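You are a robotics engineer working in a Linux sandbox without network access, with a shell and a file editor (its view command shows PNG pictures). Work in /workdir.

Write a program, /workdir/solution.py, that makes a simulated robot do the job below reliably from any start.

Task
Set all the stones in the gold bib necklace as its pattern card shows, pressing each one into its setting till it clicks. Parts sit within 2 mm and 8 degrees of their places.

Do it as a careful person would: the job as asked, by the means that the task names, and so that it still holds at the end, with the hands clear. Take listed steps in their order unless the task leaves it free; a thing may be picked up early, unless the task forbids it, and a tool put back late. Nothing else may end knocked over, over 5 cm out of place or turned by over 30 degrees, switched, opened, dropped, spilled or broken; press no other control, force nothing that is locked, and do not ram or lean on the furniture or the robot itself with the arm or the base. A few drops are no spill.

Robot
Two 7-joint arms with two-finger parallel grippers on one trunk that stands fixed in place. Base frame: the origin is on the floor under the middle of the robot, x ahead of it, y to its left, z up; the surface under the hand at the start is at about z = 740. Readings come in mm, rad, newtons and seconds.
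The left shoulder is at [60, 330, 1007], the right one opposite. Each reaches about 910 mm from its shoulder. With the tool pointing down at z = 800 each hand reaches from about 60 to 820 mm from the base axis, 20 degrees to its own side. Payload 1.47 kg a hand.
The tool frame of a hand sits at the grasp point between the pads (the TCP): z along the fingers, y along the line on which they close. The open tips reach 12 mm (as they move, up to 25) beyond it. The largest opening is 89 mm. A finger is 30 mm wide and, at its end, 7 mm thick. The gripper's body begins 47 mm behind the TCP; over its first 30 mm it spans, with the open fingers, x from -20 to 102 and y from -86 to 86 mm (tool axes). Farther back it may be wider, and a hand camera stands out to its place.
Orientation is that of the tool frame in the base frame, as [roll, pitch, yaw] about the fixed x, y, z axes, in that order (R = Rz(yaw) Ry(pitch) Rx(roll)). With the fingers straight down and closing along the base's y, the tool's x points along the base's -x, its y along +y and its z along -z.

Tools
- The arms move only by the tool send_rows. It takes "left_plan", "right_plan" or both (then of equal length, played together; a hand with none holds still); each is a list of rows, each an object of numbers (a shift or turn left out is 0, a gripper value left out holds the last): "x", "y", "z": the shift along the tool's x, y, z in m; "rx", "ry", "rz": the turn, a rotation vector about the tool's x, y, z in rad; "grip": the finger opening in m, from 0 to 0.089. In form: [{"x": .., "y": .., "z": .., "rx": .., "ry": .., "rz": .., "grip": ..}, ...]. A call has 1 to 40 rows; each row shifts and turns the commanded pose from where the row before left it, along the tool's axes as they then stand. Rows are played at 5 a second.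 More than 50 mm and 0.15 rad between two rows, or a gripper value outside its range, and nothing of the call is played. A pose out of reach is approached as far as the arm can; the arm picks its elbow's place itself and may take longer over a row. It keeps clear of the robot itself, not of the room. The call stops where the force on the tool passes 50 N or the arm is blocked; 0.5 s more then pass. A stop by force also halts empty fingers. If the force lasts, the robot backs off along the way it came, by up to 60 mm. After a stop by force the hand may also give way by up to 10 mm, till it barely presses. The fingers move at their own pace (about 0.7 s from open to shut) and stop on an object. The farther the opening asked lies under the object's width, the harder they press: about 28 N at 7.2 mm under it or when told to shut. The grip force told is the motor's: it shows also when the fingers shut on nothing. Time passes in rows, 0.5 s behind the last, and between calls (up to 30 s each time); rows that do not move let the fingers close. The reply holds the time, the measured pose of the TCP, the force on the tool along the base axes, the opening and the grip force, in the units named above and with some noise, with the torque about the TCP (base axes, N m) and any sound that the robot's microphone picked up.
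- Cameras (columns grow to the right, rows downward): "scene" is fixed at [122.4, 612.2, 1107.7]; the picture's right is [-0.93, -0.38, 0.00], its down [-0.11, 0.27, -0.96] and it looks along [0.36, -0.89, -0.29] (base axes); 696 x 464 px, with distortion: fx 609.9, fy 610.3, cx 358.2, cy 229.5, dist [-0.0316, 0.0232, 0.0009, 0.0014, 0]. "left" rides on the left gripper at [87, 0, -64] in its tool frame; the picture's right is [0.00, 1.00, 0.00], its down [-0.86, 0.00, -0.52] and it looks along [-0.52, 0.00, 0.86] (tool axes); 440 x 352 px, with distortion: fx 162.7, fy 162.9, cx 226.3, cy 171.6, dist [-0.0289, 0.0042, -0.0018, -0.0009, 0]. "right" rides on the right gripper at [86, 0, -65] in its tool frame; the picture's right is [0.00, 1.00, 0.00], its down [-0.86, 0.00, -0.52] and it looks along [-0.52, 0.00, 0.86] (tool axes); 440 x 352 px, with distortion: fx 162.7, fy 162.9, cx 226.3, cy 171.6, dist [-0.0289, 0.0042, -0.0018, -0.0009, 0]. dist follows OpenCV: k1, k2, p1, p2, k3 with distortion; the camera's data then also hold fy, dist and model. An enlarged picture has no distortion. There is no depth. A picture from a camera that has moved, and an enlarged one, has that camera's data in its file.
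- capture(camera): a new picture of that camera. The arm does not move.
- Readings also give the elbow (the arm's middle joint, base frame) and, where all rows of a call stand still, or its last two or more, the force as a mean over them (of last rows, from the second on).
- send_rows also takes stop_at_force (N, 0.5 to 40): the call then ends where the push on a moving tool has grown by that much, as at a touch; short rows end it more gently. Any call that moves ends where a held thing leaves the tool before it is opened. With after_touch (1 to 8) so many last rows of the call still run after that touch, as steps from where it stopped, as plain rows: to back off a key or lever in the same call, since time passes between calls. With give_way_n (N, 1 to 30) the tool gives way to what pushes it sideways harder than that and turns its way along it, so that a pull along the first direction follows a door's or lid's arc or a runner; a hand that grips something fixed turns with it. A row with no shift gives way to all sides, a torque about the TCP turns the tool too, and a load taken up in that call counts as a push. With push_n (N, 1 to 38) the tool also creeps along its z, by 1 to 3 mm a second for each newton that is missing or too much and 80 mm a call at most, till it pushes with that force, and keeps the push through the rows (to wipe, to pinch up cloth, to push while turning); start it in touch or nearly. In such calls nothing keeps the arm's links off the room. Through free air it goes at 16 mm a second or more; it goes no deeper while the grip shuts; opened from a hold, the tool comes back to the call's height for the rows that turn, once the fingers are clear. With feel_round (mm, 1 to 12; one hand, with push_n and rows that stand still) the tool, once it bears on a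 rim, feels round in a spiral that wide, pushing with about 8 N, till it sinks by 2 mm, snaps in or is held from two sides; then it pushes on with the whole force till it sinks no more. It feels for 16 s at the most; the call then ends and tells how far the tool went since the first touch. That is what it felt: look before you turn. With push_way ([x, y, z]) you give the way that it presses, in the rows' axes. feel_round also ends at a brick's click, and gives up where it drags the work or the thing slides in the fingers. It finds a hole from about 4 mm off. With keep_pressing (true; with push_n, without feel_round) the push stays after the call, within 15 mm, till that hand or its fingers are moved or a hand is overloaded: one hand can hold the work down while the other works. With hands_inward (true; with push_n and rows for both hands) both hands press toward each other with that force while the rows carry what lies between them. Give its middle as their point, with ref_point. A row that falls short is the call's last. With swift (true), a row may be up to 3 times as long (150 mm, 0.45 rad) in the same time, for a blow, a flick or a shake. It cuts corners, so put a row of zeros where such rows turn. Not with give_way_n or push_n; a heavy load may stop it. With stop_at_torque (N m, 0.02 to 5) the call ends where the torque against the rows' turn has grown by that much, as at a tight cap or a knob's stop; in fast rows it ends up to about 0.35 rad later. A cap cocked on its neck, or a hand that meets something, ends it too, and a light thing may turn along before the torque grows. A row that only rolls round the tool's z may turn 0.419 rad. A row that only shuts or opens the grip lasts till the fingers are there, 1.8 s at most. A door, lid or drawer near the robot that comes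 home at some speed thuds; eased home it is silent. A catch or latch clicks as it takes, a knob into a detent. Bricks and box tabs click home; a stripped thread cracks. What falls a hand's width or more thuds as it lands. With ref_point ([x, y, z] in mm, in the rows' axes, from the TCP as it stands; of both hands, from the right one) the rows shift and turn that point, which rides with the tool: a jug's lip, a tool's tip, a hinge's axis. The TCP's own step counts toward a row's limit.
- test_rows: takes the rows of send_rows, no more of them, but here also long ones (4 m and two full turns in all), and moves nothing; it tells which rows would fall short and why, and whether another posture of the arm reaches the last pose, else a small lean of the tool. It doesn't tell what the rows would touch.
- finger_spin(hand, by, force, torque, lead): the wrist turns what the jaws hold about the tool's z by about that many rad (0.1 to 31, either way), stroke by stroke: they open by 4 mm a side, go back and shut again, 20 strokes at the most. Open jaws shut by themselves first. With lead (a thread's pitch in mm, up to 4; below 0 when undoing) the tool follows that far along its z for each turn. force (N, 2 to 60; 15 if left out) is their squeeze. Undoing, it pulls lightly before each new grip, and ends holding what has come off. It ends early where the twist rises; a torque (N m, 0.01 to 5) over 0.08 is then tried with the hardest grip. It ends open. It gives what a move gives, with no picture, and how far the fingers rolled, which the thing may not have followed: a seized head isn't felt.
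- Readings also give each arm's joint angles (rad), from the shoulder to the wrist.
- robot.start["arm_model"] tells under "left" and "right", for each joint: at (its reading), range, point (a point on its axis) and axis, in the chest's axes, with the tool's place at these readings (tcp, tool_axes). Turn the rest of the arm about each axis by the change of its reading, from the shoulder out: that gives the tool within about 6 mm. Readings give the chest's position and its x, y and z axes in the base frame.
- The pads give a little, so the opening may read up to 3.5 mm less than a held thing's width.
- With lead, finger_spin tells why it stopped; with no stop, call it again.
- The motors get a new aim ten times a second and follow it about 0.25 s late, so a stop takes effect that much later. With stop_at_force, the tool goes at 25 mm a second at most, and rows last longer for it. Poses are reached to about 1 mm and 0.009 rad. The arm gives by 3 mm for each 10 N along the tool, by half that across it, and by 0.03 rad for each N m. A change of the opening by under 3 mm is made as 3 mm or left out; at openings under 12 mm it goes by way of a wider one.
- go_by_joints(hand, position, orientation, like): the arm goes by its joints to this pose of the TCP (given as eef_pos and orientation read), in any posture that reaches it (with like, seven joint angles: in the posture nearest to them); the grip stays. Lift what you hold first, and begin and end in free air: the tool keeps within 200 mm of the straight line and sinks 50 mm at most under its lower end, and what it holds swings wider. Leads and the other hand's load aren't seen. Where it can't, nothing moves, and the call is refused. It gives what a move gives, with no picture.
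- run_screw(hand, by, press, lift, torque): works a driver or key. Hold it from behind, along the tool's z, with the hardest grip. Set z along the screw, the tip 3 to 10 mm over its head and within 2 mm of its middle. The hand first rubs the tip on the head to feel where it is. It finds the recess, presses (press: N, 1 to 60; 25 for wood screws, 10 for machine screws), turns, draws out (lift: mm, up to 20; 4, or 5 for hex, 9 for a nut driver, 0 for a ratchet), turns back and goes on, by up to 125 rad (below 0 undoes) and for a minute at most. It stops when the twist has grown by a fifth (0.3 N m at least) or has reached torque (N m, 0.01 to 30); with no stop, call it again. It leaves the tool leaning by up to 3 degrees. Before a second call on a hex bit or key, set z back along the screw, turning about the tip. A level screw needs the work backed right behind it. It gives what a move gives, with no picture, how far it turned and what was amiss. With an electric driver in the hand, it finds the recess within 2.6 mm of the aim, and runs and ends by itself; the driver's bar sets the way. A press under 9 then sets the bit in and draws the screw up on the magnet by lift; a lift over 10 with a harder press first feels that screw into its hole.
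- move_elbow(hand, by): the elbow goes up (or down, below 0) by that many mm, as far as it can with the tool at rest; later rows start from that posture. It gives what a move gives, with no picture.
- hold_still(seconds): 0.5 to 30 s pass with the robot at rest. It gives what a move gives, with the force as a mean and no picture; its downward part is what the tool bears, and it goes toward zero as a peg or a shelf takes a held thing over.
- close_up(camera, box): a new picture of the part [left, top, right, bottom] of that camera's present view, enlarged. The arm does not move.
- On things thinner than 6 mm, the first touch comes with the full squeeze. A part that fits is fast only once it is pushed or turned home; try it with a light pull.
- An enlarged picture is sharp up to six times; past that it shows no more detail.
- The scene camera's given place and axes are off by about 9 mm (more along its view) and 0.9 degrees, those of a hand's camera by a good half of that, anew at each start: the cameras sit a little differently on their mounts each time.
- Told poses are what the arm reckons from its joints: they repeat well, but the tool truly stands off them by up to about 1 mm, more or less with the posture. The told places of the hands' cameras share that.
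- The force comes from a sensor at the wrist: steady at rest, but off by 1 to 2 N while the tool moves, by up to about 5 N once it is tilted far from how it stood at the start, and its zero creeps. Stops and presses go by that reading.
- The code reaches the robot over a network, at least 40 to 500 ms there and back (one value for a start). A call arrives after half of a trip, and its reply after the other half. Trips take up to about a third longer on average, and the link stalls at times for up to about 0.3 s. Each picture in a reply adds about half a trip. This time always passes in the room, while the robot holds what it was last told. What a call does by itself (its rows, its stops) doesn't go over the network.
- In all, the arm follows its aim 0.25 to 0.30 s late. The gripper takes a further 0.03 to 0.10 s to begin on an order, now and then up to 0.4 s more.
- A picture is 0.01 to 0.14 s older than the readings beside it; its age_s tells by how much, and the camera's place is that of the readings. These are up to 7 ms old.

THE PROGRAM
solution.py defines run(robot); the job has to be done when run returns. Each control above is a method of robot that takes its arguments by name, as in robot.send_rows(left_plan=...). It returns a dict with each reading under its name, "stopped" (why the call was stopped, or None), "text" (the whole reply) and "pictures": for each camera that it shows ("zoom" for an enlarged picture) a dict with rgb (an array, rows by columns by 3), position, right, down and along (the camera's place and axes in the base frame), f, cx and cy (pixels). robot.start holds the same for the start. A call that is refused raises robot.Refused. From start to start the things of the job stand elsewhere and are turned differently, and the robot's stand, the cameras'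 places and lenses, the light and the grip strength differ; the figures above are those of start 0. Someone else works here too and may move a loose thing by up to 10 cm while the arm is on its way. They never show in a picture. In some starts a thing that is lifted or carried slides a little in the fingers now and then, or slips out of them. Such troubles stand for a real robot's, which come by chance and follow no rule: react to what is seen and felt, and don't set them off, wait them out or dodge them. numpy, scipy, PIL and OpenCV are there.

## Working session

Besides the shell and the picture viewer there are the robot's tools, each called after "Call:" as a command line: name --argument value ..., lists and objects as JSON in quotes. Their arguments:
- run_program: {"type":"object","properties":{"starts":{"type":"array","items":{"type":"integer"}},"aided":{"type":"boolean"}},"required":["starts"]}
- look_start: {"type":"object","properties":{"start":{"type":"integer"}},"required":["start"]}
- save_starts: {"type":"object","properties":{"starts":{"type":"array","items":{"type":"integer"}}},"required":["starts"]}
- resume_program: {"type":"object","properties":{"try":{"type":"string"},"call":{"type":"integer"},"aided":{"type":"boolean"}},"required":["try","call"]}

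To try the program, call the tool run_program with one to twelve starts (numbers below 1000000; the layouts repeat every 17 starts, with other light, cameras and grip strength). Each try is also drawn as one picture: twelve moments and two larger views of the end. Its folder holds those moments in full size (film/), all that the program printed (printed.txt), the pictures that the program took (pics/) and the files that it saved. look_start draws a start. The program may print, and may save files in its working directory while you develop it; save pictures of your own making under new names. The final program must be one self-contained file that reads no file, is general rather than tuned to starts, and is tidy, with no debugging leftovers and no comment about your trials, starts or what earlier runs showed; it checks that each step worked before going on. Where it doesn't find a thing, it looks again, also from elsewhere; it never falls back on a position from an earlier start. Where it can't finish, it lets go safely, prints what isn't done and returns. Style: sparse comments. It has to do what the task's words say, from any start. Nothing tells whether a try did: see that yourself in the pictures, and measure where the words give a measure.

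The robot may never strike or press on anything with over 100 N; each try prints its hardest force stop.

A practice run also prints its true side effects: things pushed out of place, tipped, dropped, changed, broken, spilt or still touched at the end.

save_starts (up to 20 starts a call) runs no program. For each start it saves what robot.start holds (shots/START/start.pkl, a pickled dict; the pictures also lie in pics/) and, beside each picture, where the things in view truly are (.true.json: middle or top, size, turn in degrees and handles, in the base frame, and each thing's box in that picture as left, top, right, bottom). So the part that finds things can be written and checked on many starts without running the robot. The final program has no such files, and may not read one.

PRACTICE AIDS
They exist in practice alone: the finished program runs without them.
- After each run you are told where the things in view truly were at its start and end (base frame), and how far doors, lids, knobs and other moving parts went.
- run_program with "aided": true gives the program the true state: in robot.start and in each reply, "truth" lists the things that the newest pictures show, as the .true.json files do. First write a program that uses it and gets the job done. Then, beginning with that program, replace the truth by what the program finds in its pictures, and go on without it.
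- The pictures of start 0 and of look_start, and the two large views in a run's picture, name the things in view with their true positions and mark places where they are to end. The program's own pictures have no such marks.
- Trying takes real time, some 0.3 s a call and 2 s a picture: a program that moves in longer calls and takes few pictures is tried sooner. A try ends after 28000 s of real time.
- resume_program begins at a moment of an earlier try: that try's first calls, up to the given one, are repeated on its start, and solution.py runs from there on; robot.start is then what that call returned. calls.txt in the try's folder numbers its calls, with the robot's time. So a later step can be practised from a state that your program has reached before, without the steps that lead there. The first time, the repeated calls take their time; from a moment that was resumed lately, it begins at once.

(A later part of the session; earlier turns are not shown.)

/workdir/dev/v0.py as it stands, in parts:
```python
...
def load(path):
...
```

```bash
cd /workdir; cat dev/src/i_job.py; cat dev/off.py
```

```text
# ---------------------------------------------------------------- the job

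BOARD = np.array([[-184., -107.], [74., 107.]])
RELAY = np.array([-30., 0., -PLATE])
SURVEY_TILES = [(u, v) for u, vs in ((-215, (-235, 255)), (-25, (-235, 255, 10)), (-215, [10]), (165, (-235, 255, 10)))
                for v in vs]
note = lambda *a, **k: None


class Job:
    def __init__(self, robot):
        self.robot = robot
        self.arm = Arm(robot)
        self.eye = Eye(robot, self.arm)
        self.bib = self.room = self.white = self.tints = None
        self.todo = list(range(len(LAYOUT)))
        self.loose = {}
        self.shunned = []

    def seat(self, index):
        return self.bib @ Pose(SEATS[index] + RESTING * UP, np.eye(3))

    def set_stones(self):
        return [(LAYOUT[i][0], self.seat(i)) for i in range(len(LAYOUT)) if i not in self.todo]

    def ground_under(self, pos):
        local = self.bib.inverse()(pos)[:2]
        if cv2.pointPolygonTest(BIB_OUTLINE.astype(np.float32), tuple(local), False) > 0:
            return self.bib.pos[2] + RESTING
        if (local > BOARD[0]).all() and (local < BOARD[1]).all():
            return self.bib.pos[2] - PLATE
        return TABLE + 4

    def travel(self, aim, grip=None):
        """Goes to an aim above the work. Larger turns are made upright and over the bib."""
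        now = self.arm.aim
        way = [np.r_[now[:2], max(CRUISE, now[2]), now[3:]]]
        if abs(aim[3] - now[3]) > 0.3:
            local = np.clip(self.bib.inverse()(now[:3]), [-130, -60, 0], [-15, 60, 200])
            hub = at_height(self.bib(local), max(CRUISE, min(now[2], aim[2])))
            way += [np.r_[hub, now[3], 0], np.r_[hub, aim[3], 0]]
        return self.arm.go(*way, aim, grip=grip)

    def over_bib(self, u, v, height, lean=0.):
        return np.r_[self.bib([u, v, height]), self.bib.yaw, lean]

    # -- getting to know the bench

    def park_left(self):
        start = self.robot.start
        axes = Rotation.from_euler('xyz', start['left_orientation']).as_matrix()
        shift = (np.array([330., 310., 1120.]) - start['left_eef_pos']) @ axes / 1000
        count = int(np.linalg.norm(shift) / 0.035) + 1
        self.robot.send_rows(left_plan=[dict(zip('xyz', (shift / count).tolist()))] * count)

    def find_bib(self):
        for pos in ((440, -200, 1050), (580, -200, 1050), (440, -80, 1050), (480, -310, 1050)):
            self.arm.go(np.r_[pos, 0.85 * self.arm.aim[3], 0], np.r_[pos, 0, 0], np.r_[pos, 0, 30 * DEG], grip=88)
            view = self.eye.look()
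            match, bib = spot_bib(view)
            note('bib', match, bib.pos)
            if match > 0.75:
                self.bib = standing(*bib.pos[:2], TABLE + 23, wrap(bib.yaw))
                if self.calibrate(view):
                    return
        raise Trouble('the necklace was not found')

    def look_at_bib(self, margin):
        return self.eye.look(self.bib(at_height(BIB_EDGE + margin * unit(BIB_EDGE - BIB_MIDDLE[:2]), 0.)))

    def calibrate(self, first_view):
        """Views of the bib from three sides give both its place and how the camera sits on the hand."""
        views = []
        for heading, height in ((0, 155), (0, 85), (-90, 85), (-90, 155), (90, 155), (90, 85)):
            heading = self.bib.yaw + heading * DEG
            pos = self.bib(BIB_MIDDLE + height * UP) - 45 * level(heading)
            self.arm.go(np.r_[pos, self.arm.aim[3], 0], np.r_[pos, heading, 0], grip=0)
            views.append(self.look_at_bib(20))
        self.eye.register(views + [first_view])
        bib, mount, agreeing = fit_bib(views, self.bib, self.eye.mount, (14, 8, 4, 2, 1, 1), calibrate=True)
        note('calibrated', bib.pos, bib.yaw, mount, agreeing, self.eye.offset, self.eye.on_tool.pos)
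        if agreeing > 120:
            self.bib, self.eye.mount = bib, mount
        return agreeing > 120

    def track_bib(self):
        """The bib has a little play between its pins."""
        bib, _, agreeing = fit_bib([self.look_at_bib(8)], self.bib, self.eye.mount, (3, 1.5, 1))
        note('track', bib(BIB_MIDDLE) - self.bib(BIB_MIDDLE), bib.yaw - self.bib.yaw, agreeing)
        if agreeing > 100:
            self.bib = bib

    def read_pattern(self):
        for u, v in ((15, 0), (-30, 70), (-30, -70), (-80, 0)):
            self.travel(self.over_bib(u, v, 357, 45 * DEG), grip=88)
            pattern = read_card(self.eye.look().rgb)
            if pattern:
                self.white, self.tints = pattern
                note('card', self.white, self.tints.round(2).tolist())
                return
        raise Trouble('the pattern card could not be read')

    def misfit(self, colour, index):
        """How badly a colour suits a seat, the more so if the card shows it on another stone of that cut."""
        gaps = np.linalg.norm(self.tints - colour, axis=1)
        return 2 * gaps[index] - min(gap for gap, (cut, *_) in zip(gaps, LAYOUT) if cut is LAYOUT[index][0])

    def stones_in(self, view):
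        edges, found = Edges(view), []
        smooth = cv2.blur(view.rgb, (7, 7))
        for pixel in blobs(view, TABLE + 12):
            z = self.ground_under(view.ground(pixel, self.bib.pos[2] + 5))
            pos = view.ground(pixel, z + 7) - 7 * UP
            if any(np.linalg.norm((pos - seat.pos)[:2]) < 9 for _, seat in self.set_stones()):
                continue
            colour = tint(smooth[int(pixel[1]), int(pixel[0])], self.white)
            for cut in {LAYOUT[i][0] for i in self.todo if self.misfit(colour, i) < 0.6}:
                score, pose = edges.find(cut, pos, 7)
                if score > 0.2 and view.shows(view.project(pose(cut.corners))).all():
                    score -= 0.15 * sum(np.linalg.norm((pose.pos - spot)[:2]) < 8 for spot in self.shunned)
                    found.append(Stone(cut, pose, tint(colour_of(view, cut, pose), self.white), score))
        return found

    def allot(self, found):
        """Gives each empty seat the likeliest of the stones found, none of them twice."""
        offers = [(stone.score - 0.3 * self.misfit(stone.colour, i), i, stone) for stone in found for i in self.todo
                  if stone.cut is LAYOUT[i][0] and self.misfit(stone.colour, i) < 0.5]
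        self.loose = {}
        for merit, index, stone in sorted(offers, key=lambda offer: -offer[0]):
            if merit > 0.1 and index not in self.loose and all(
                    np.linalg.norm((stone.pose.pos - other.pose.pos)[:2]) > 13 for other in self.loose.values()):
                self.loose[index] = stone

    def survey(self, wanted):
        """Looks the bench over, from more sides if need be, until the wanted seats have their stones."""
        found = []
        for u, v, height in ((-130, 0, 257), (-50, 90, 210), (-190, -70, 230)):
            self.travel(self.over_bib(u, v, height, 31 * DEG), grip=0)
            for count, (u, v) in enumerate(SURVEY_TILES, 1):
                found += self.stones_in(self.eye.look(self.bib(box((u - 116, u + 116), (v - 145, v + 145), [-15]))))
                self.allot(found)
                if count >= 4 and all(i in self.loose and self.loose[i].score > 0.33 for i in wanted):
                    break
            note('survey', count, {i: (s.pose.pos.round().tolist(), round(s.score, 2)) for i, s in self.loose.items()})
            if all(i in self.loose for i in wanted):
                return

    # -- handling a stone

    def inspect(self, index, pose, reach):
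        """A close look for a seat's stone near a pose. Gives the stone as seen, or None."""
        cut = LAYOUT[index][0]
        view = self.eye.look(pose.pos + box((-9 - reach, 9 + reach), (-9 - reach, 9 + reach), (0, 12)))
        score, seen = Edges(view).find(cut, pose.pos, reach)
        colour = tint(colour_of(view, cut, seen), self.white)
        note('inspect', index, score, seen.pos - pose.pos, wrap(seen.yaw - pose.yaw, cut.period) / DEG,
             self.misfit(colour, index), view=view, cut=cut, pose=seen)
        if score > 0.27 and self.misfit(colour, index) < 0.55:
            return Stone(cut, seen, colour, score)
        return None

    def plan(self, index, stone):
        others = self.set_stones() + [(other.cut, other.pose) for i, other in self.loose.items() if i != index]
        return choose_grasp(stone, others, self.room, self.arm.aim, self.seat(index), self.set_stones())

    def approach(self, index):
        """Brings the open jaws over a seat's stone, as it lies now. Gives the grasp, or None."""
        grasp = self.plan(index, self.loose[index])
        for _ in range(3):
            self.travel(grasp.above(), grasp.width + 8)
            stone = self.inspect(index, self.loose[index].pose, 12)
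            if stone is None:
                self.shunned.append(self.loose[index].pose.pos)
                return None
            self.loose[index] = stone
            grasp = self.plan(index, stone)
            change = grasp.above() - self.arm.aim
            if np.linalg.norm(change[:3]) < 8 and np.hypot(*change[3:]) < 0.3:
                break
        return grasp if self.travel(grasp.above(), grasp.width + 8) else None

    def holding(self, grasp):
        return abs(self.arm.width - grasp.width) < 2.2

    def pick(self, stone, grasp):
        """Takes hold of a stone and lifts it. Gives its pose in the hand, or None."""
        arm = self.arm
        if stone.pose.pos[2] > TABLE + 15:
            arm.move(grasp.aim, step=5., feel=5.)
        elif arm.move(grasp.aim + [0, 0, 1, 0, 0], step=5., feel=5.) and arm.touch(10):
            note('floor', arm.pos[2] - grasp.aim[2])
            arm.shift((1.5 if grasp.aim[4] else 3.) * UP)
        if arm.pos[2] < grasp.aim[2] + 4:
            arm.grip(grasp.width - 8)
        hold = Pose(arm.pos, arm.rot).inverse() @ stone.pose
        note('picked', grasp.aim[3:] / DEG, arm.pos - grasp.aim[:3], arm.width - grasp.width, hold.pos)
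        hold.pos[1] = 0
        if self.holding(grasp):
            return hold
        self.let_go(grasp, 8)
        return None

    def let_go(self, grasp, play):
        self.arm.grip(max(self.arm.width, grasp.width) + play)

    def aim_for(self, hold, pos, heading):
        lean = self.arm.aim[4]
        return np.r_[pos - attitude(heading, lean) @ hold.pos, heading, lean]

    def carry(self, aim, grasp):
        return self.travel(np.r_[aim[:2], CRUISE, aim[3:]]) and self.holding(grasp)

    def lower(self, aim, grasp, exact=False):
        """Sinks till the stone bears on what is under `aim` and lets it go. Tells whether it was still held."""
        arm = self.arm
        if arm.move(aim + [0, 0, 4, 0, 0], step=5., feel=5.):
            if exact:
                arm.settle(aim[:3])
            arm.touch(12)
        held = self.holding(grasp)
        note('lowered', arm.pos - aim[:3], exact, held)
        self.let_go(grasp, 4)
        return held

    def relay(self, index, grasp, hold, heading):
        """Stands the stone on the board inside the neck ring, where it can be taken upright."""
        others = [other.pose.pos for i, other in self.loose.items() if i != index]
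        spots = [self.bib(RELAY + [u, v, 0]) for u, v in ((0, 0), (25, -25), (25, 25), (50, 0))]
        spot = max(spots, key=lambda spot: min([45.] + [np.linalg.norm(spot - other) for other in others]))
        aim = self.aim_for(hold, spot, heading)
        self.loose[index].pose = standing(*spot, (tool_at(aim) @ hold).yaw)
        return self.carry(aim, grasp) and self.lower(aim, grasp)

    def check_hold(self, cut, hold):
        """The stone's pose in the hand as the camera sees it, or None if it has slid."""
        view = self.eye.look(Pose(self.arm.pos, self.arm.rot)(hold.pos + box((-14, 14), (-14, 14), (-12, 0))))
        expected, edges = view.tool @ hold, Edges(view)
        score, seen = edges.find(cut, expected.pos, 4, yaws=expected.yaw + np.array([0, -5, 5]) * DEG)
        freer, loose = edges.refine(cut, seen, 'xyrdab')
        note('in hand', score, (seen.pos - expected.pos) @ view.tool.rot, wrap(seen.yaw - expected.yaw) / DEG,
             freer, loose.pos[2] - seen.pos[2], loose.tilt / DEG, view=view, cut=cut, pose=seen)
        if score < 0.22 or np.linalg.norm(seen.pos - expected.pos) > 1.5 or (
                freer > score + 0.04 and (loose.tilt > 4 * DEG or abs(loose.pos[2] - seen.pos[2]) > 3)):
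            return None
        return view.tool.inverse() @ seen

    def heading_for(self, index, hold):
        cut, now = LAYOUT[index][0], Pose(self.arm.pos, self.arm.rot) @ hold
        return self.arm.aim[3] + wrap(self.bib.yaw - now.yaw, cut.period)

    def place(self, index, grasp, hold):
        """Puts the held stone into its setting or, if it isn't held well for that, down for a new grasp."""
        heading = self.heading_for(index, hold)
        if not grasp.final:
            return self.relay(index, grasp, hold, grasp.aim[3] if grasp.aim[4] else np.clip(heading, -1.8, 1.8))
        if not self.carry(self.aim_for(hold, self.seat(index).pos, heading), grasp):
            return False
        self.track_bib()
        seen = self.check_hold(LAYOUT[index][0], hold)
        if seen is None:
            return self.holding(grasp) and self.relay(index, grasp, hold, heading)
        self.loose[index].pose = self.seat(index)
        return self.lower(self.aim_for(seen, self.seat(index).pos, self.heading_for(index, seen)), grasp, exact=True)

    def in_setting(self, index):
        stone, seat = self.loose[index], self.seat(index)
        if np.linalg.norm(stone.pose.pos - seat.pos) > 3:
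            return False
        self.travel(np.r_[self.arm.aim[:2], CRUISE, self.arm.aim[3:]])
        stone = self.inspect(index, seat, 4)
        if stone is None:
            return False
        self.loose[index] = stone
        return (np.linalg.norm(stone.pose.pos - seat.pos) < 2
                and abs(wrap(stone.pose.yaw - seat.yaw, stone.cut.period)) < 12 * DEG)

    def press(self, index):
        """Presses the stone down with the shut fingertips till it clicks."""
        arm = self.arm
        top = np.r_[self.seat(index).pos + (STONE_HEIGHT + TIP) * UP, arm.aim[3], 0]
        arm.move(np.r_[top[:2], CRUISE, top[3:]], grip=0, rest=1)
        arm.clicked = False
        if arm.move(top + [0, 0, 3, 0, 0], step=5., feel=5., rest=2):
            unloaded, start, sink = arm.force, arm.aim, 7.
            arm.pressing = True
            for _ in range(16):
                load = arm.force - unloaded
                if arm.clicked or load[2] > 43 or not arm.shift(np.r_[0.3 * load[:2], -sink], step=2., rest=2):
                    break
                sink = np.clip((46 - (arm.force - unloaded)[2]) / 3.5, 1., 4.)
                note('  load', arm.force - unloaded, arm.pos - top[:3], arm.aim[:3] - top[:3])
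            note('pressed', index, arm.clicked)
            arm.pressing = False
            arm.move(start + [0, 0, 2, 0, 0], step=6.)
        return arm.clicked

    def set_stone(self, index):
        for _ in range(8):
            if index not in self.loose:
                self.survey([index])
            if index not in self.loose:
                return False
            grasp = self.approach(index)
            hold = self.pick(self.loose[index], grasp) if grasp else None
            if hold is None or not self.place(index, grasp, hold):
                del self.loose[index]
            elif self.in_setting(index) and self.press(index):
                del self.loose[index]
                self.todo.remove(index)
                return True
        return False

    def work(self):
        self.park_left()
        self.find_bib()
        self.read_pattern()
        self.survey(self.todo)
        self.room = Room(self.bib, self.loose.values())
        self.arm.linkage.elbow_limit = min(self.arm.linkage.elbow_limit, self.room.right + 150)
        for _ in range(2):
            for index in list(self.todo):
                self.set_stone(index)

    def withdraw(self):
        self.arm.move(np.r_[self.arm.aim[:2], max(CRUISE, self.arm.aim[2]), self.arm.aim[3:]])
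        if self.bib:
            self.travel(self.over_bib(-130, 0, 200, 31 * DEG))


def run(robot):
    job = Job(robot)
    try:
        job.work()
    except (Trouble, robot.Refused) as trouble:
        print('Stopped:', trouble)
    job.withdraw()
    for index in job.todo:
        print(f'Not set: the {LAYOUT[index][0].name} stone at {SEATS[index][:2].round()} on the bib')
    if not job.todo:
        print('All stones are set.')
"""Offline helpers: load the sources and logged pictures."""
import sys,glob,pickle,numpy as np,cv2,time
np.set_printoptions(suppress=True,precision=3,linewidth=170)
exec(compile(''.join(open(f).read() for f in sorted(glob.glob('/workdir/dev/src/*.py'))),'/tmp/all.py','exec'))
open('/tmp/all.py','w').write(''.join(open(f).read() for f in sorted(glob.glob('/workdir/dev/src/*.py'))))
def loadlog(path):
    L=pickle.load(open(path,'rb'))
    for n,kw,o in L:
        for p in o.get('pictures',{}).values():
            if 'png' in p: p['rgb']=cv2.imdecode(p.pop('png'),1)
    return L
class Fake:
    def __init__(s,L): s.start=L[0][2]
    def capture(s,**k): return s.o
    close_up=capture
def views(path):
    L=loadlog(path); r=Fake(L); arm=Arm(r); eye=Eye(r,arm); out=[]
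    for i,(n,kw,o) in enumerate(L[1:],1):
        if 'right_eef_pos' in o: arm.read(o)
        elif kw.get('camera')=='right':
            r.o=o; v=eye.look(arm.pos[None] if 'box' in kw else None); v.tag=n.split(':')[1]; v.zoom='box' in kw; v.truth=o.get('truth'); v.call=i; v.width=arm.width; out.append(v)
    return eye,out
def save(name,ims,cols=4,scale=1):
    h=max(i.shape[0] for i in ims); w=max(i.shape[1] for i in ims)
    M=np.zeros((h*((len(ims)+cols-1)//cols),w*cols,3),np.uint8)
    for k,i in enumerate(ims):
        if i.ndim==2: i=np.dstack([i]*3)
        M[k//cols*h:k//cols*h+i.shape[0],k%cols*w:k%cols*w+i.shape[1]]=i
    if scale!=1: M=cv2.resize(M,None,fx=scale,fy=scale,interpolation=cv2.INTER_AREA)
    cv2.imwrite(name,M[...,::-1])
def dots(im,px,c=(0,255,0),r=0):
    for p in px: cv2.circle(im,tuple((p*16).round().astype(int).clip(-99999,99999).tolist()),r*16,c,-1,shift=4)
    return im
EXP=sorted(glob.glob('/workdir/runs/00[89]_*/log.pkl'))
CUTS=[SMALL_ROUND,BIG_ROUND,OVAL,HEXAGON,SMALL_SQUARE,BIG_SQUARE,TEARDROP]
def cutof(t):
    n=t['name'].split()[0]; big=t['size'][0]>17
    return {'round':BIG_ROUND if big else SMALL_ROUND,'square':BIG_SQUARE if big else SMALL_SQUARE,'oval':OVAL,'hexagon':HEXAGON,'teardrop':TEARDROP}[n]
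def prep(f):
    eye,V=views(f)
    A=np.concatenate([np.c_[v.tool.rot,np.eye(3)] for v in V]); O=np.array([v.told.pos-v.tool(CAMERA_AT) for v in V])
    b=np.linalg.lstsq(A,O.ravel(),rcond=None)[0][3:]
    x=pickle.load(open(f[:-7]+'cal.pkl','rb')); T={}
    for v in V:
        v.told.pos-=b; v.remount(x[:6])
        for t in v.truth or []:
            if t['name'].endswith(' stone'): T[tuple(t['centre'])]=t
    return V,list(T.values()),standing(*x[6:8],763,x[8])
def drawfit(v,cut,pose,c=(0,255,0),im=None):
    im=v.rgb.copy() if im is None else im
    return dots(im,v.project(pose(Edges(v).wire(cut,pose)[0])),c)
def noted(run):
    """Notes of a run with their views."""
    L=loadlog(run+'/log.pkl'); N=pickle.load(open(run+'/notes.pkl','rb')); out=[]
    for n in N:
        if n['cam'] is None: continue
        o=L[n['call']][2]; p=list(o['pictures'].values())[0]; v=View(p,Pose(*n['cam'][:2]),np.zeros(6)); v.tool=Pose(*n['cam'][2:])
        w=[x[2]['right_gripper_width'] for x in L[:n['call']] if 'right_gripper_width' in x[2]][-1]
        v.free=1-v.mask(*(v.tool(part) for part in finger_shapes(w))); v.width=w
        v.cut=[c for c in CUTS if c.name==n['cut']][0]; v.fit=Pose(*n['pose']); v.a=n['a']; v.call=n['call']; out.append(v)
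    return L,out
```

```bash
cd /workdir; ls runs | tail -12; grep -v "  load" runs/011_start37/notes.txt | cut -c1-230 | head -150
```

```text
009_start40
009_start61
009_start80
010_start33
011_start32
011_start34
011_start37
011_start41
011_start45
011_start46
011_start47
011_start50
[3 8s] bib 0.93886596 [ 618.2 -271.6  762. ]
[8 15s] swivel [-0.06 -0.    0.06 -0.   -0.01  0.    0.  ] [-0.1  0.2  0.4] [128.0, -325.9, 1297.0]
[9 17s] swivel [-0.11 -0.    0.11  0.   -0.01 -0.    0.01] [-0.3  0.2  0.1] [127.0, -320.1, 1297.1]
[10 18s] swivel [-0.14 -0.01  0.14  0.   -0.02 -0.    0.01] [-0.2  0.1  0. ] [126.8, -312.9, 1297.0]
[18 29s] calibrated [ 620.83 -275.5   763.  ] -0.002 [ 0.65 -0.42 -5.64  0.01 -0.   -0.  ] 295 [-0.08  0.9   0.87] [ 86.26   0.19 -63.81]
[19 31s] swivel [ 0.05  0.   -0.05 -0.    0.01  0.   -0.01] [-0.4  0.2 -0.3] [163.1, -310.0, 1286.1]
[20 33s] swivel [ 0.03 -0.   -0.03  0.    0.01  0.   -0.  ] [-0.3  0.2 -0.3] [163.0, -332.0, 1286.0]
[22 38s] card [1.   0.93 0.82] [[0.45, 1.0, 0.99], [0.48, 1.0, 0.55], [0.45, 0.57, 1.0], [0.42, 0.55, 1.0], [1.0, 0.31, 0.32], [1.0, 0.72, 0.88], [1.0, 0.68, 0.85], [1.0, 0.77, 0.33], [1.0, 0.75, 0.31], [0.86, 0.52, 1.0], [0.84, 0
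[23 40s] swivel [-0.03 -0.    0.03 -0.    0.01  0.   -0.01] [-0.23 -0.37 -0.2 ] [62.9, -307.1, 1304.2]
[24 41s] swivel [ 0.01  0.   -0.01  0.   -0.   -0.01  0.  ] [ 0.07  0.23 -0.3 ] [62.1, -283.0, 1301.0]
[34 43s] survey 9 {1: ([525.0, -100.0, 744.0], np.float64(0.56)), 0: ([460.0, -482.0, 744.0], np.float64(0.52)), 6: ([510.0, -485.0, 744.0], np.float64(0.49)), 3: ([560.0, -487.0, 744.0], np.float64(0.43)), 7: ([476.0, -105.0, 744
[35 81s] swivel [ 0.01  0.   -0.01 -0.   -0.01  0.    0.01] [ 0.37 -0.05  0.2 ] [-39.2, -302.0, 1286.0]
[36 82s] swivel [-0.01 -0.    0.01  0.    0.01  0.   -0.  ] [ 0.27 -0.15 -0.5 ] [-32.9, -347.0, 1289.0]
[38 88s] inspect 0 0.589 [ 0.2  -0.96  0.  ] 2.172 0.124
[41 93s] floor -1.123
[43 95s] picked [ 87.7 -20. ] [ 0.24 -0.46 -0.22] 0.147 [ 9.67 -0.21 28.09]
[46 101s] lowered [-0.35  0.12 -0.2 ] False True
[49 106s] inspect 0 0.664 [-0.38  0.07 -0.  ] -0.190 0.086
[52 111s] picked [27.53  0.  ] [ 0.15 -0.22 -0.1 ] 0.147 [ 0.02 -0.2  27.9 ]
[54 112s] track [-0.17  0.09  0.  ] 0.000 228
[55 112s] in hand 0.543 [ 0.02  0.23 -0.  ] -0.399 0.547 -0.074 0.576
[57 116s] lowered [ 0.2  -0.52 -0.4 ] True True
[60 118s] inspect 0 0.618 [ 0.64 -0.66 -0.  ] 0.441 0.207
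[67 130s] HEARD snap
[67 130s] pressed 0 True
[70 134s] inspect 1 0.588 [-1.1  -0.78  0.  ] -0.338 0.108
[73 140s] floor -3.100
[75 142s] picked [5.5 0. ] [-0.    0.02  0.1 ] 0.100 [-0.06 -0.08 28.1 ]
[77 145s] track [ 0.91 -0.2   0.  ] 0.003 233
[78 145s] in hand 0.563 [0.04 0.24 0.  ] -0.168 0.563 -0.167 0.711
[80 149s] lowered [-0.09  0.03 -0.4 ] True True
[83 151s] inspect 1 0.564 [ 0.63 -0.15 -0.  ] -0.177 0.253
[88 160s] HEARD snap
[88 160s] pressed 1 True
[91 165s] inspect 2 0.486 [-0.41  0.06  0.  ] -0.242 0.068
[94 170s] floor -1.525
[96 172s] picked [-84.61 -10.  ] [-0.33 -0.18 -0.52] 0.400 [ 8.16 -0.32 27.  ]
[99 179s] lowered [-0.16 -0.82 -0.11] False True
[102 183s] inspect 2 0.459 [-1.44 -1.1  -0.  ] -0.057 0.108
[105 188s] picked [5.25 0.  ] [-0.43 -0.78 -0.1 ] 0.000 [ 0.64 -0.72 27.9 ]
[107 189s] track [1.04 0.42 0.  ] -0.003 245
[108 189s] in hand 0.411 [-0.08  0.15  0.  ] -0.090 0.448 0.953 0.212
[110 193s] lowered [-0.36 -0.44 -0.3 ] True True
[113 196s] inspect 2 0.519 [-0.1  -0.39 -0.  ] 0.176 0.055
[119 206s] HEARD snap
[119 206s] pressed 2 True
[122 212s] inspect 3 0.461 [-0.06 -0.44  0.  ] -0.911 0.116
[125 217s] floor -1.597
[127 219s] picked [ 87.54 -25.  ] [-0.73 -0.54 -0.5 ] 0.400 [10.21  0.58 28.13]
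[130 226s] lowered [-0.13 -0.08  0.09] False True
[133 231s] inspect 3 0.476 [-0.33  0.54 -0.  ] 0.137 0.040
[136 235s] picked [-2.38  0.  ] [-0.58 -0.69 -0.4 ] 0.000 [ 0.61 -0.73 27.6 ]
[138 237s] track [ 0.43 -0.7   0.  ] 0.001 229
[139 237s] in hand 0.380 [-0.35  0.22  0.  ] -0.100 0.438 0.958 0.798
[142 242s] lowered [-0.04 -0.26 -0.6 ] True True
[145 244s] inspect 3 0.522 [ 0.28 -0.21 -0.  ] 0.056 0.273
[151 254s] HEARD snap
[151 254s] pressed 3 True
[154 259s] inspect 4 0.568 [ 0.37 -0.5   0.  ] -0.331 0.026
[157 264s] floor -1.825
[159 267s] picked [ 87.71 -10.  ] [-0.35  0.28 -0.62] -0.050 [ 8.11  0.38 26.9 ]
[162 273s] lowered [-0.01  0.53  0.01] False True
[165 277s] inspect 4 0.182 [-12.32   2.08  -0.  ] -83.779 0.210
[175 280s] survey 9 {6: ([510.0, -485.0, 744.0], np.float64(0.49)), 8: ([612.0, -439.0, 744.0], np.float64(0.4)), 10: ([570.0, -45.0, 744.0], np.float64(0.41)), 7: ([475.0, -105.0, 744.0], np.float64(0.4)), 5: ([520.0, -50.0, 744.
[176 313s] HEARD thud
[177 313s] inspect 4 0.168 [ 1.66 -5.02  0.  ] 78.191 0.033
[182 317s] survey 4 {6: ([510.0, -484.0, 744.0], np.float64(0.5)), 10: ([570.0, -45.0, 744.0], np.float64(0.42)), 5: ([520.0, -50.0, 744.0], np.float64(0.4)), 4: ([623.0, -488.0, 744.0], np.float64(0.42)), 8: ([613.0, -438.0, 744.
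[184 341s] inspect 4 0.554 [ 0.53 -0.6   0.  ] 0.349 0.038
[187 346s] floor 3.603
[188 347s] picked [110.53 -25.  ] [-1.32 -0.05  4.5 ] 8.100 [11.38  1.19 33.1 ]
[194 354s] survey 4 {6: ([511.0, -485.0, 744.0], np.float64(0.49)), 7: ([476.0, -105.0, 744.0], np.float64(0.4)), 8: ([615.0, -438.0, 744.0], np.float64(0.4)), 10: ([570.0, -45.0, 744.0], np.float64(0.4)), 4: ([624.0, -488.0, 744.
[196 377s] inspect 4 0.542 [ 0.28 -0.83  0.  ] -0.013 0.043
[199 383s] picked [110.45 -25.  ] [-0.79  0.23  3.6 ] 0.100 [11.03  0.7  32.28]
[202 389s] lowered [-0.07  0.5  -0.02] False True
[205 395s] inspect 4 0.566 [-0.27  1.22 -0.  ] 0.349 0.054
[208 400s] picked [-69.34   0.  ] [-0.27 -0.01 -0.4 ] 0.100 [ 0.09 -0.27 27.6 ]
[210 404s] track [-0.22  0.05  0.  ] 0.003 291
[211 404s] in hand 0.425 [-0.52  0.15  0.  ] 0.063 0.447 -0.180 0.661
[216 410s] lowered [-0.34  0.05 -0.8 ] True True
[219 413s] inspect 4 0.544 [ 0.3  -0.25 -0.  ] 0.341 0.057
[224 421s] HEARD snap
[224 421s] pressed 4 True
[227 427s] inspect 5 0.587 [-0.31  0.18  0.  ] -0.186 0.439
[230 432s] floor -1.130
[232 434s] picked [-84.72 -15.  ] [ 0.14 -0.4   0.07] 0.000 [ 8.32  0.05 28.21]
[235 441s] lowered [ 0.45 -0.25 -0.5 ] False True
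[238 445s] inspect 5 0.569 [-0.03 -1.06 -0.  ] -0.216 0.435
[241 450s] picked [5.11 0.  ] [0.11 0.15 0.  ] 0.000 [-0.01 -0.02 28.  ]
[243 451s] track [0.47 0.37 0.  ] -0.003 161
[244 451s] in hand 0.559 [-0.35  0.21  0.  ] -0.012 0.566 0.394 0.239
[246 456s] lowered [ 0.68 -0.26 -0.  ] True True
[249 458s] inspect 5 0.552 [ 1.26 -0.34 -0.  ] -3.215 0.520
[255 468s] HEARD snap
[255 468s] pressed 5 True
[258 474s] inspect 6 0.500 [ 0.49 -0.9   0.  ] -0.101 0.406
[261 480s] floor -1.223
[263 482s] picked [ 87.39 -20.  ] [-0.72 -0.59 -0.22] 0.000 [ 9.88  0.64 28.01]
[266 488s] lowered [-0.19 -1.04 -0.  ] False True
[269 493s] inspect 6 0.547 [-0.6  -0.48 -0.  ] -0.481 0.331
[272 497s] picked [-3.05  0.  ] [-0.18 -0.67 -0.3 ] 0.000 [ 0.19 -0.64 27.7 ]
[274 499s] track [-3.95  2.54  0.  ] -0.102 151
[275 499s] in hand 0.529 [-0.42  0.2   0.  ] -0.629 0.548 0.615 0.495
[280 505s] lowered [-0.19 -0.54  1.8 ] True True
[283 508s] inspect 6 0.550 [-1.25  0.28 -0.  ] 1.736 0.421
[289 517s] HEARD snap
[289 517s] pressed 6 True
[292 522s] inspect 7 0.534 [-0.94  0.09  0.  ] -0.408 0.339
[295 527s] floor 1.600
[296 528s] picked [-28.09   0.  ] [-0.25 -0.76  5.  ] 8.265 [-0.07 -0.81 33.  ]
[302 533s] survey 4 {10: ([570.0, -45.0, 744.0], np.float64(0.42)), 7: ([476.0, -105.0, 744.0], np.float64(0.4)), 8: ([615.0, -438.0, 744.0], np.float64(0.4)), 9: ([464.0, -433.0, 744.0], np.float64(0.4)), 12: ([561.0, -474.0, 744
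[304 544s] inspect 7 0.536 [-0.53  0.2   0.  ] 0.037 0.339
[307 550s] picked [-28.34   0.  ] [ 0.62 -1.09  2.  ] -0.235 [-1.06 -0.71 30.  ]
[309 552s] track [-1.14  0.52  0.  ] -0.005 192
[310 552s] in hand 0.448 [ 0.82  0.19 -0.  ] -0.237 0.449 0.030 0.148
[313 557s] lowered [-0.    0.32 -0.4 ] True True
[316 559s] inspect 7 0.517 [ 0.28  0.13 -0.  ] 0.521 0.362
[323 571s] HEARD snap
[323 571s] pressed 7 True
[326 576s] inspect 8 0.525 [-0.12 -0.39  0.  ] -3.316 0.193
[329 582s] floor -1.325
[331 584s] picked [ 53.89 -10.  ] [-0.54 -0.91 -0.22] -0.235 [ 9.42 -0.07 27.08]
[334 590s] lowered [ 0.23 -0.7  -0.  ] False True
[337 594s] inspect 8 0.530 [ 0.6  -0.18 -0.  ] -0.014 0.242
[340 598s] picked [8.79 0.  ] [ 0.33 -1.21 -0.3 ] -0.235 [-0.08 -1.2  27.7 ]
[342 600s] track [ 0.49 -0.01  0.  ] 0.003 187
[343 600s] in hand 0.423 [-0.46  0.19  0.  ] -0.476 0.434 0.267 0.628
[347 606s] lowered [ 0.   0.5 -0.6] True True
[350 608s] inspect 8 0.482 [ 0.38  0.2  -0.  ] 0.368 0.259
[357 619s] HEARD snap
[357 619s] pressed 8 True
[360 624s] inspect 9 0.461 [0.49 0.27 0.  ] -1.052 0.078
[363 629s] floor -1.125
[365 631s] picked [-36.2  10. ] [ 0.26 -0.92  0.38] -0.093 [-9.2  -0.8  27.73]
[368 637s] lowered [ 0.39 -0.93 -0.  ] False True
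[371 641s] inspect 9 0.504 [ 0.55 -1.84 -0.  ] -0.027 0.069
[374 646s] picked [8.86 0.  ] [-0.23 -0.9  -0.6 ] -0.093 [ 0.42 -0.95 27.4 ]
[376 648s] track [0.12 0.79 0.  ] -0.000 184
[377 648s] in hand 0.430 [-0.46  0.2   0.  ] -0.237 0.432 0.210 0.229
[380 652s] lowered [-0.28 -0.42 -0.5 ] True True
[383 654s] inspect 9 0.482 [ 0.44 -0.63 -0.  ] -0.040 0.104
[388 662s] HEARD snap
[388 662s] pressed 9 True
[391 668s] inspect 10 0.488 [0.59 1.09 0.  ] 0.097 0.152
[394 673s] floor -1.223
[396 675s] picked [-73.06 -20.  ] [ 1.03 -0.83 -0.02] -0.093 [ 8.17  0.71 28.84]
[399 681s] lowered [ 0.26 -0.93 -0.2 ] False True
[402 685s] inspect 10 0.483 [-0.26 -1.56 -0.  ] -1.248 0.069
[404 687s] inspect 10 0.496 [ 0.3  -0.04  0.  ] 0.576 0.065
[407 691s] picked [16.41  0.  ] [ 0.26 -1.02  0.4 ] -0.093 [ 0.09 -1.15 28.4 ]
[409 693s] track [ 0.73 -0.87  0.  ] -0.001 219
```

```bash
cd /workdir; cat > dev/calls.py <<'EOF'
import sys,pickle,numpy as np
np.set_printoptions(suppress=True,precision=1,linewidth=250)
L=pickle.load(open(sys.argv[1]+'/log.pkl','rb'))
for i in range(int(sys.argv[2]),int(sys.argv[3])+1):
    n,kw,o=L[i]
    if 'right_eef_pos' not in o: print(i,n,kw); continue
    rows=kw.get('right_plan',[])
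    g=[round(r['grip']*1000,1) for r in rows if 'grip' in r]
    print(i,n,len(rows),'g',g[-1:] ,'f',kw.get('stop_at_force',''),'t',round(o['clock'],1),np.array(o['right_eef_pos']),np.round(np.degrees(o['right_orientation'])),'w',o['right_gripper_width'],o['right_gripper_force'],'F',np.array(o['right_contact_force']),(o.get('stopped') or '')[:70],o.get('heard') or '')
EOF
python3 dev/calls.py runs/011_start37 154 178; echo; python3 dev/calls.py runs/011_start37 184 216
```

```text
154 close_up: {'camera': 'right', 'box': [188, 138, 263, 198]}
155 send_rows: 2 g [36.1] f  t 260.3 [ 511.5 -439.   813.1] [-180.   10.   88.] w 36.0 0.0 F [-0.1  0.2  0.2]  
156 send_rows: 8 g [] f 5.0 t 262.6 [ 511.7 -438.4  773.5] [-180.   10.   88.] w 36.0 0.0 F [0.  0.1 0.1]  
157 send_rows: 10 g [] f 3.0 t 264.1 [ 512.  -438.1  770.7] [-180.   10.   88.] w 36.0 0.0 F [-0.2  0.1  0.5] stopped in row 5 (right hand): the force on the tool changed by as muc 
158 send_rows: 1 g [] f  t 265.0 [ 511.8 -438.4  771.8] [-180.   10.   88.] w 36.0 0.0 F [0.1 0.1 0.5]  
159 send_rows: 1 g [20.1] f  t 266.6 [ 511.7 -438.4  771.9] [-180.   10.   88.] w 28.1 27.4 F [-0.1 -0.1  0.3]  
160 send_rows: 9 g [] f  t 269.1 [ 592.8 -278.4  813.2] [-180.   10.   88.] w 28.1 27.2 F [-0.1  0.2  0.2]  
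161 send_rows: 5 g [] f 5.0 t 270.7 [ 592.8 -278.5  791.9] [-180.   10.   88.] w 28.1 27.3 F [-0.1  0.2  0.6]  
162 send_rows: 12 g [] f 3.0 t 272.8 [ 592.9 -278.6  787.9] [-180.   10.   88.] w 28.1 26.7 F [ 0.  -0.2  0.7] stopped in row 7 (right hand): the force on the tool changed by as muc 
163 send_rows: 1 g [32.1] f  t 273.8 [ 592.9 -278.6  787.9] [-180.   10.   88.] w 31.6 0.1 F [-0.1  0.1  0.4]  
164 send_rows: 12 g [28.0] f  t 276.9 [ 593.4 -275.4  813.3] [180.   0.  -2.] w 28.1 0.4 F [0.2 0.2 0.2]  
165 close_up: {'camera': 'right', 'box': [188, 160, 263, 220]}
166 send_rows: 9 g [0.0] f  t 279.8 [ 493.3 -275.7 1020.5] [-180.  -31.   -0.] w 28.1 24.5 F [ 0.2 -0.2  0.1]  
167 close_up: {'camera': 'right', 'box': [264, 175, 387, 274]}
168 close_up: {'camera': 'right', 'box': [58, 176, 181, 274]}
169 close_up: {'camera': 'right', 'box': [263, 94, 388, 194]}
170 close_up: {'camera': 'right', 'box': [57, 94, 181, 194]}
171 close_up: {'camera': 'right', 'box': [160, 94, 285, 194]}
172 close_up: {'camera': 'right', 'box': [160, 175, 284, 275]}
173 close_up: {'camera': 'right', 'box': [264, 15, 387, 113]}
174 close_up: {'camera': 'right', 'box': [57, 15, 181, 114]}
175 close_up: {'camera': 'right', 'box': [160, 14, 284, 113]}
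176 send_rows: 14 g [28.0] f  t 312.8 [ 782.9 -212.3  813.1] [180. -25.   3.] w 27.5 0.0 F [-0.8  0.3  1.7]  thud
177 close_up: {'camera': 'right', 'box': [188, 173, 263, 233]}
178 send_rows: 14 g [0.0] f  t 316.7 [ 492.4 -275.3 1019.7] [-180.  -31.   -0.] w 0.0 22.4 F [0.1 0.2 0.2]  

184 close_up: {'camera': 'right', 'box': [191, 129, 266, 189]}
185 send_rows: 2 g [28.0] f  t 342.1 [ 620.9 -485.5  813. ] [180.  25. 110.] w 28.1 0.2 F [0.  0.  0.3]  
186 send_rows: 8 g [] f 5.0 t 344.4 [ 621.4 -485.   777.7] [180.  25. 110.] w 28.1 0.1 F [-1.2  0.3  3.7]  
187 send_rows: 10 g [] f 3.0 t 345.9 [ 622.1 -485.2  777.9] [180.  25. 111.] w 28.1 0.0 F [-0.2 -0.3  1.5] stopped in row 4 (right hand): the force on the tool changed by as muc 
188 send_rows: 1 g [] f  t 346.7 [ 620.6 -485.3  778.8] [180.  25. 111.] w 28.1 0.0 F [ 0.   0.2 -0.1]  
189 send_rows: 1 g [36.1] f  t 347.8 [ 620.5 -485.2  778.8] [180.  25. 111.] w 36.0 0.0 F [ 0.1  0.2 -0.2]  
190 send_rows: 27 g [0.0] f  t 353.9 [ 493.1 -275.4 1019.2] [-180.  -31.   -0.] w 0.0 23.0 F [0.1 0.2 0.3]  
191 close_up: {'camera': 'right', 'box': [264, 175, 388, 275]}
192 close_up: {'camera': 'right', 'box': [57, 176, 181, 275]}
193 close_up: {'camera': 'right', 'box': [263, 94, 388, 194]}
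194 close_up: {'camera': 'right', 'box': [56, 94, 181, 194]}
195 send_rows: 26 g [28.0] f  t 377.1 [ 622.4 -485.1  812.3] [180.  25. 111.] w 28.1 0.0 F [0. 0. 0.]  
196 close_up: {'camera': 'right', 'box': [191, 130, 266, 189]}
197 send_rows: 2 g [28.0] f  t 378.6 [ 622.4 -485.6  812.4] [180.  25. 111.] w 28.1 0.0 F [-0.2 -0.2  0. ]  
198 send_rows: 8 g [] f 5.0 t 381.1 [ 622.6 -485.5  777.9] [180.  25. 111.] w 28.1 0.0 F [0.  0.  0.8] stopped in row 8 (right hand): the force on the tool changed by as muc 
199 send_rows: 1 g [12.0] f  t 382.6 [ 622.5 -485.5  777.9] [-180.   25.  111.] w 20.1 27.8 F [-0.1 -0.2  0.3]  
200 send_rows: 11 g [] f  t 385.5 [ 591.5 -271.8  812.7] [-180.   25.  111.] w 20.1 27.9 F [-0.1  0.2  0.1]  
201 send_rows: 4 g [] f 5.0 t 387.0 [ 591.7 -272.1  797.8] [-180.   25.  111.] w 20.1 28.1 F [0.  0.2 0.1]  
202 send_rows: 12 g [] f 3.0 t 389.1 [ 591.7 -271.9  793.9] [-180.   25.  111.] w 20.1 27.2 F [0.1 0.1 0.4] stopped in row 7 (right hand): the force on the tool changed by as muc 
203 send_rows: 1 g [24.1] f  t 390.1 [ 591.7 -271.9  793.9] [-180.   25.  111.] w 24.5 0.0 F [0.1 0.  0.1]  
204 send_rows: 22 g [28.0] f  t 395.2 [ 593.2 -275.8  812.7] [-180.    0.  -70.] w 28.4 0.0 F [-0.2  0.3 -0.3]  
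205 close_up: {'camera': 'right', 'box': [190, 160, 265, 220]}
206 send_rows: 2 g [28.0] f  t 396.6 [ 592.7 -274.1  813. ] [180.   0. -70.] w 28.4 0.1 F [ 0.2  0.  -0.2]  
207 send_rows: 6 g [] f 5.0 t 398.5 [ 592.6 -274.7  787.4] [180.   0. -70.] w 28.4 0.1 F [-0.4  0.3  0.1]  
208 send_rows: 1 g [12.0] f  t 400.1 [ 592.5 -274.6  787.6] [180.   0. -70.] w 20.1 28.3 F [-0.4  0.   0.2]  
209 send_rows: 14 g [] f  t 403.6 [ 467.3 -275.2  812.7] [180.   0.  -0.] w 20.1 28.1 F [-0.1  0.   0.2]  
210 close_up: {'camera': 'right', 'box': [28, 0, 420, 314]}
211 close_up: {'camera': 'right', 'box': [188, 182, 263, 242]}
212 send_rows: 4 g [] f 5.0 t 405.6 [ 467.5 -275.   796.4] [180.   0.   0.] w 20.1 28.3 F [-0.1  0.   0.1]  
213 send_rows: 1 g [] f  t 406.5 [ 468.6 -275.2  796.6] [180.   0.   0.] w 20.1 28.0 F [-0.2  0.   0.1]  
214 send_rows: 1 g [] f  t 407.4 [ 468.8 -276.2  796.5] [180.   0.   0.] w 20.1 27.6 F [-0.2 -0.1  0.3]  
215 send_rows: 1 g [] f  t 408.2 [ 467.8 -276.2  796.6] [180.   0.   0.] w 20.1 28.0 F [-0.4 -0.2  0.1]  
216 send_rows: 12 g [] f 3.0 t 410.4 [ 467.9 -275.6  791.6] [180.   0.   0.] w 20.1 27.4 F [-0.4  0.1  0.6] stopped in row 8 (right hand): the force on the tool changed by as muc 
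```

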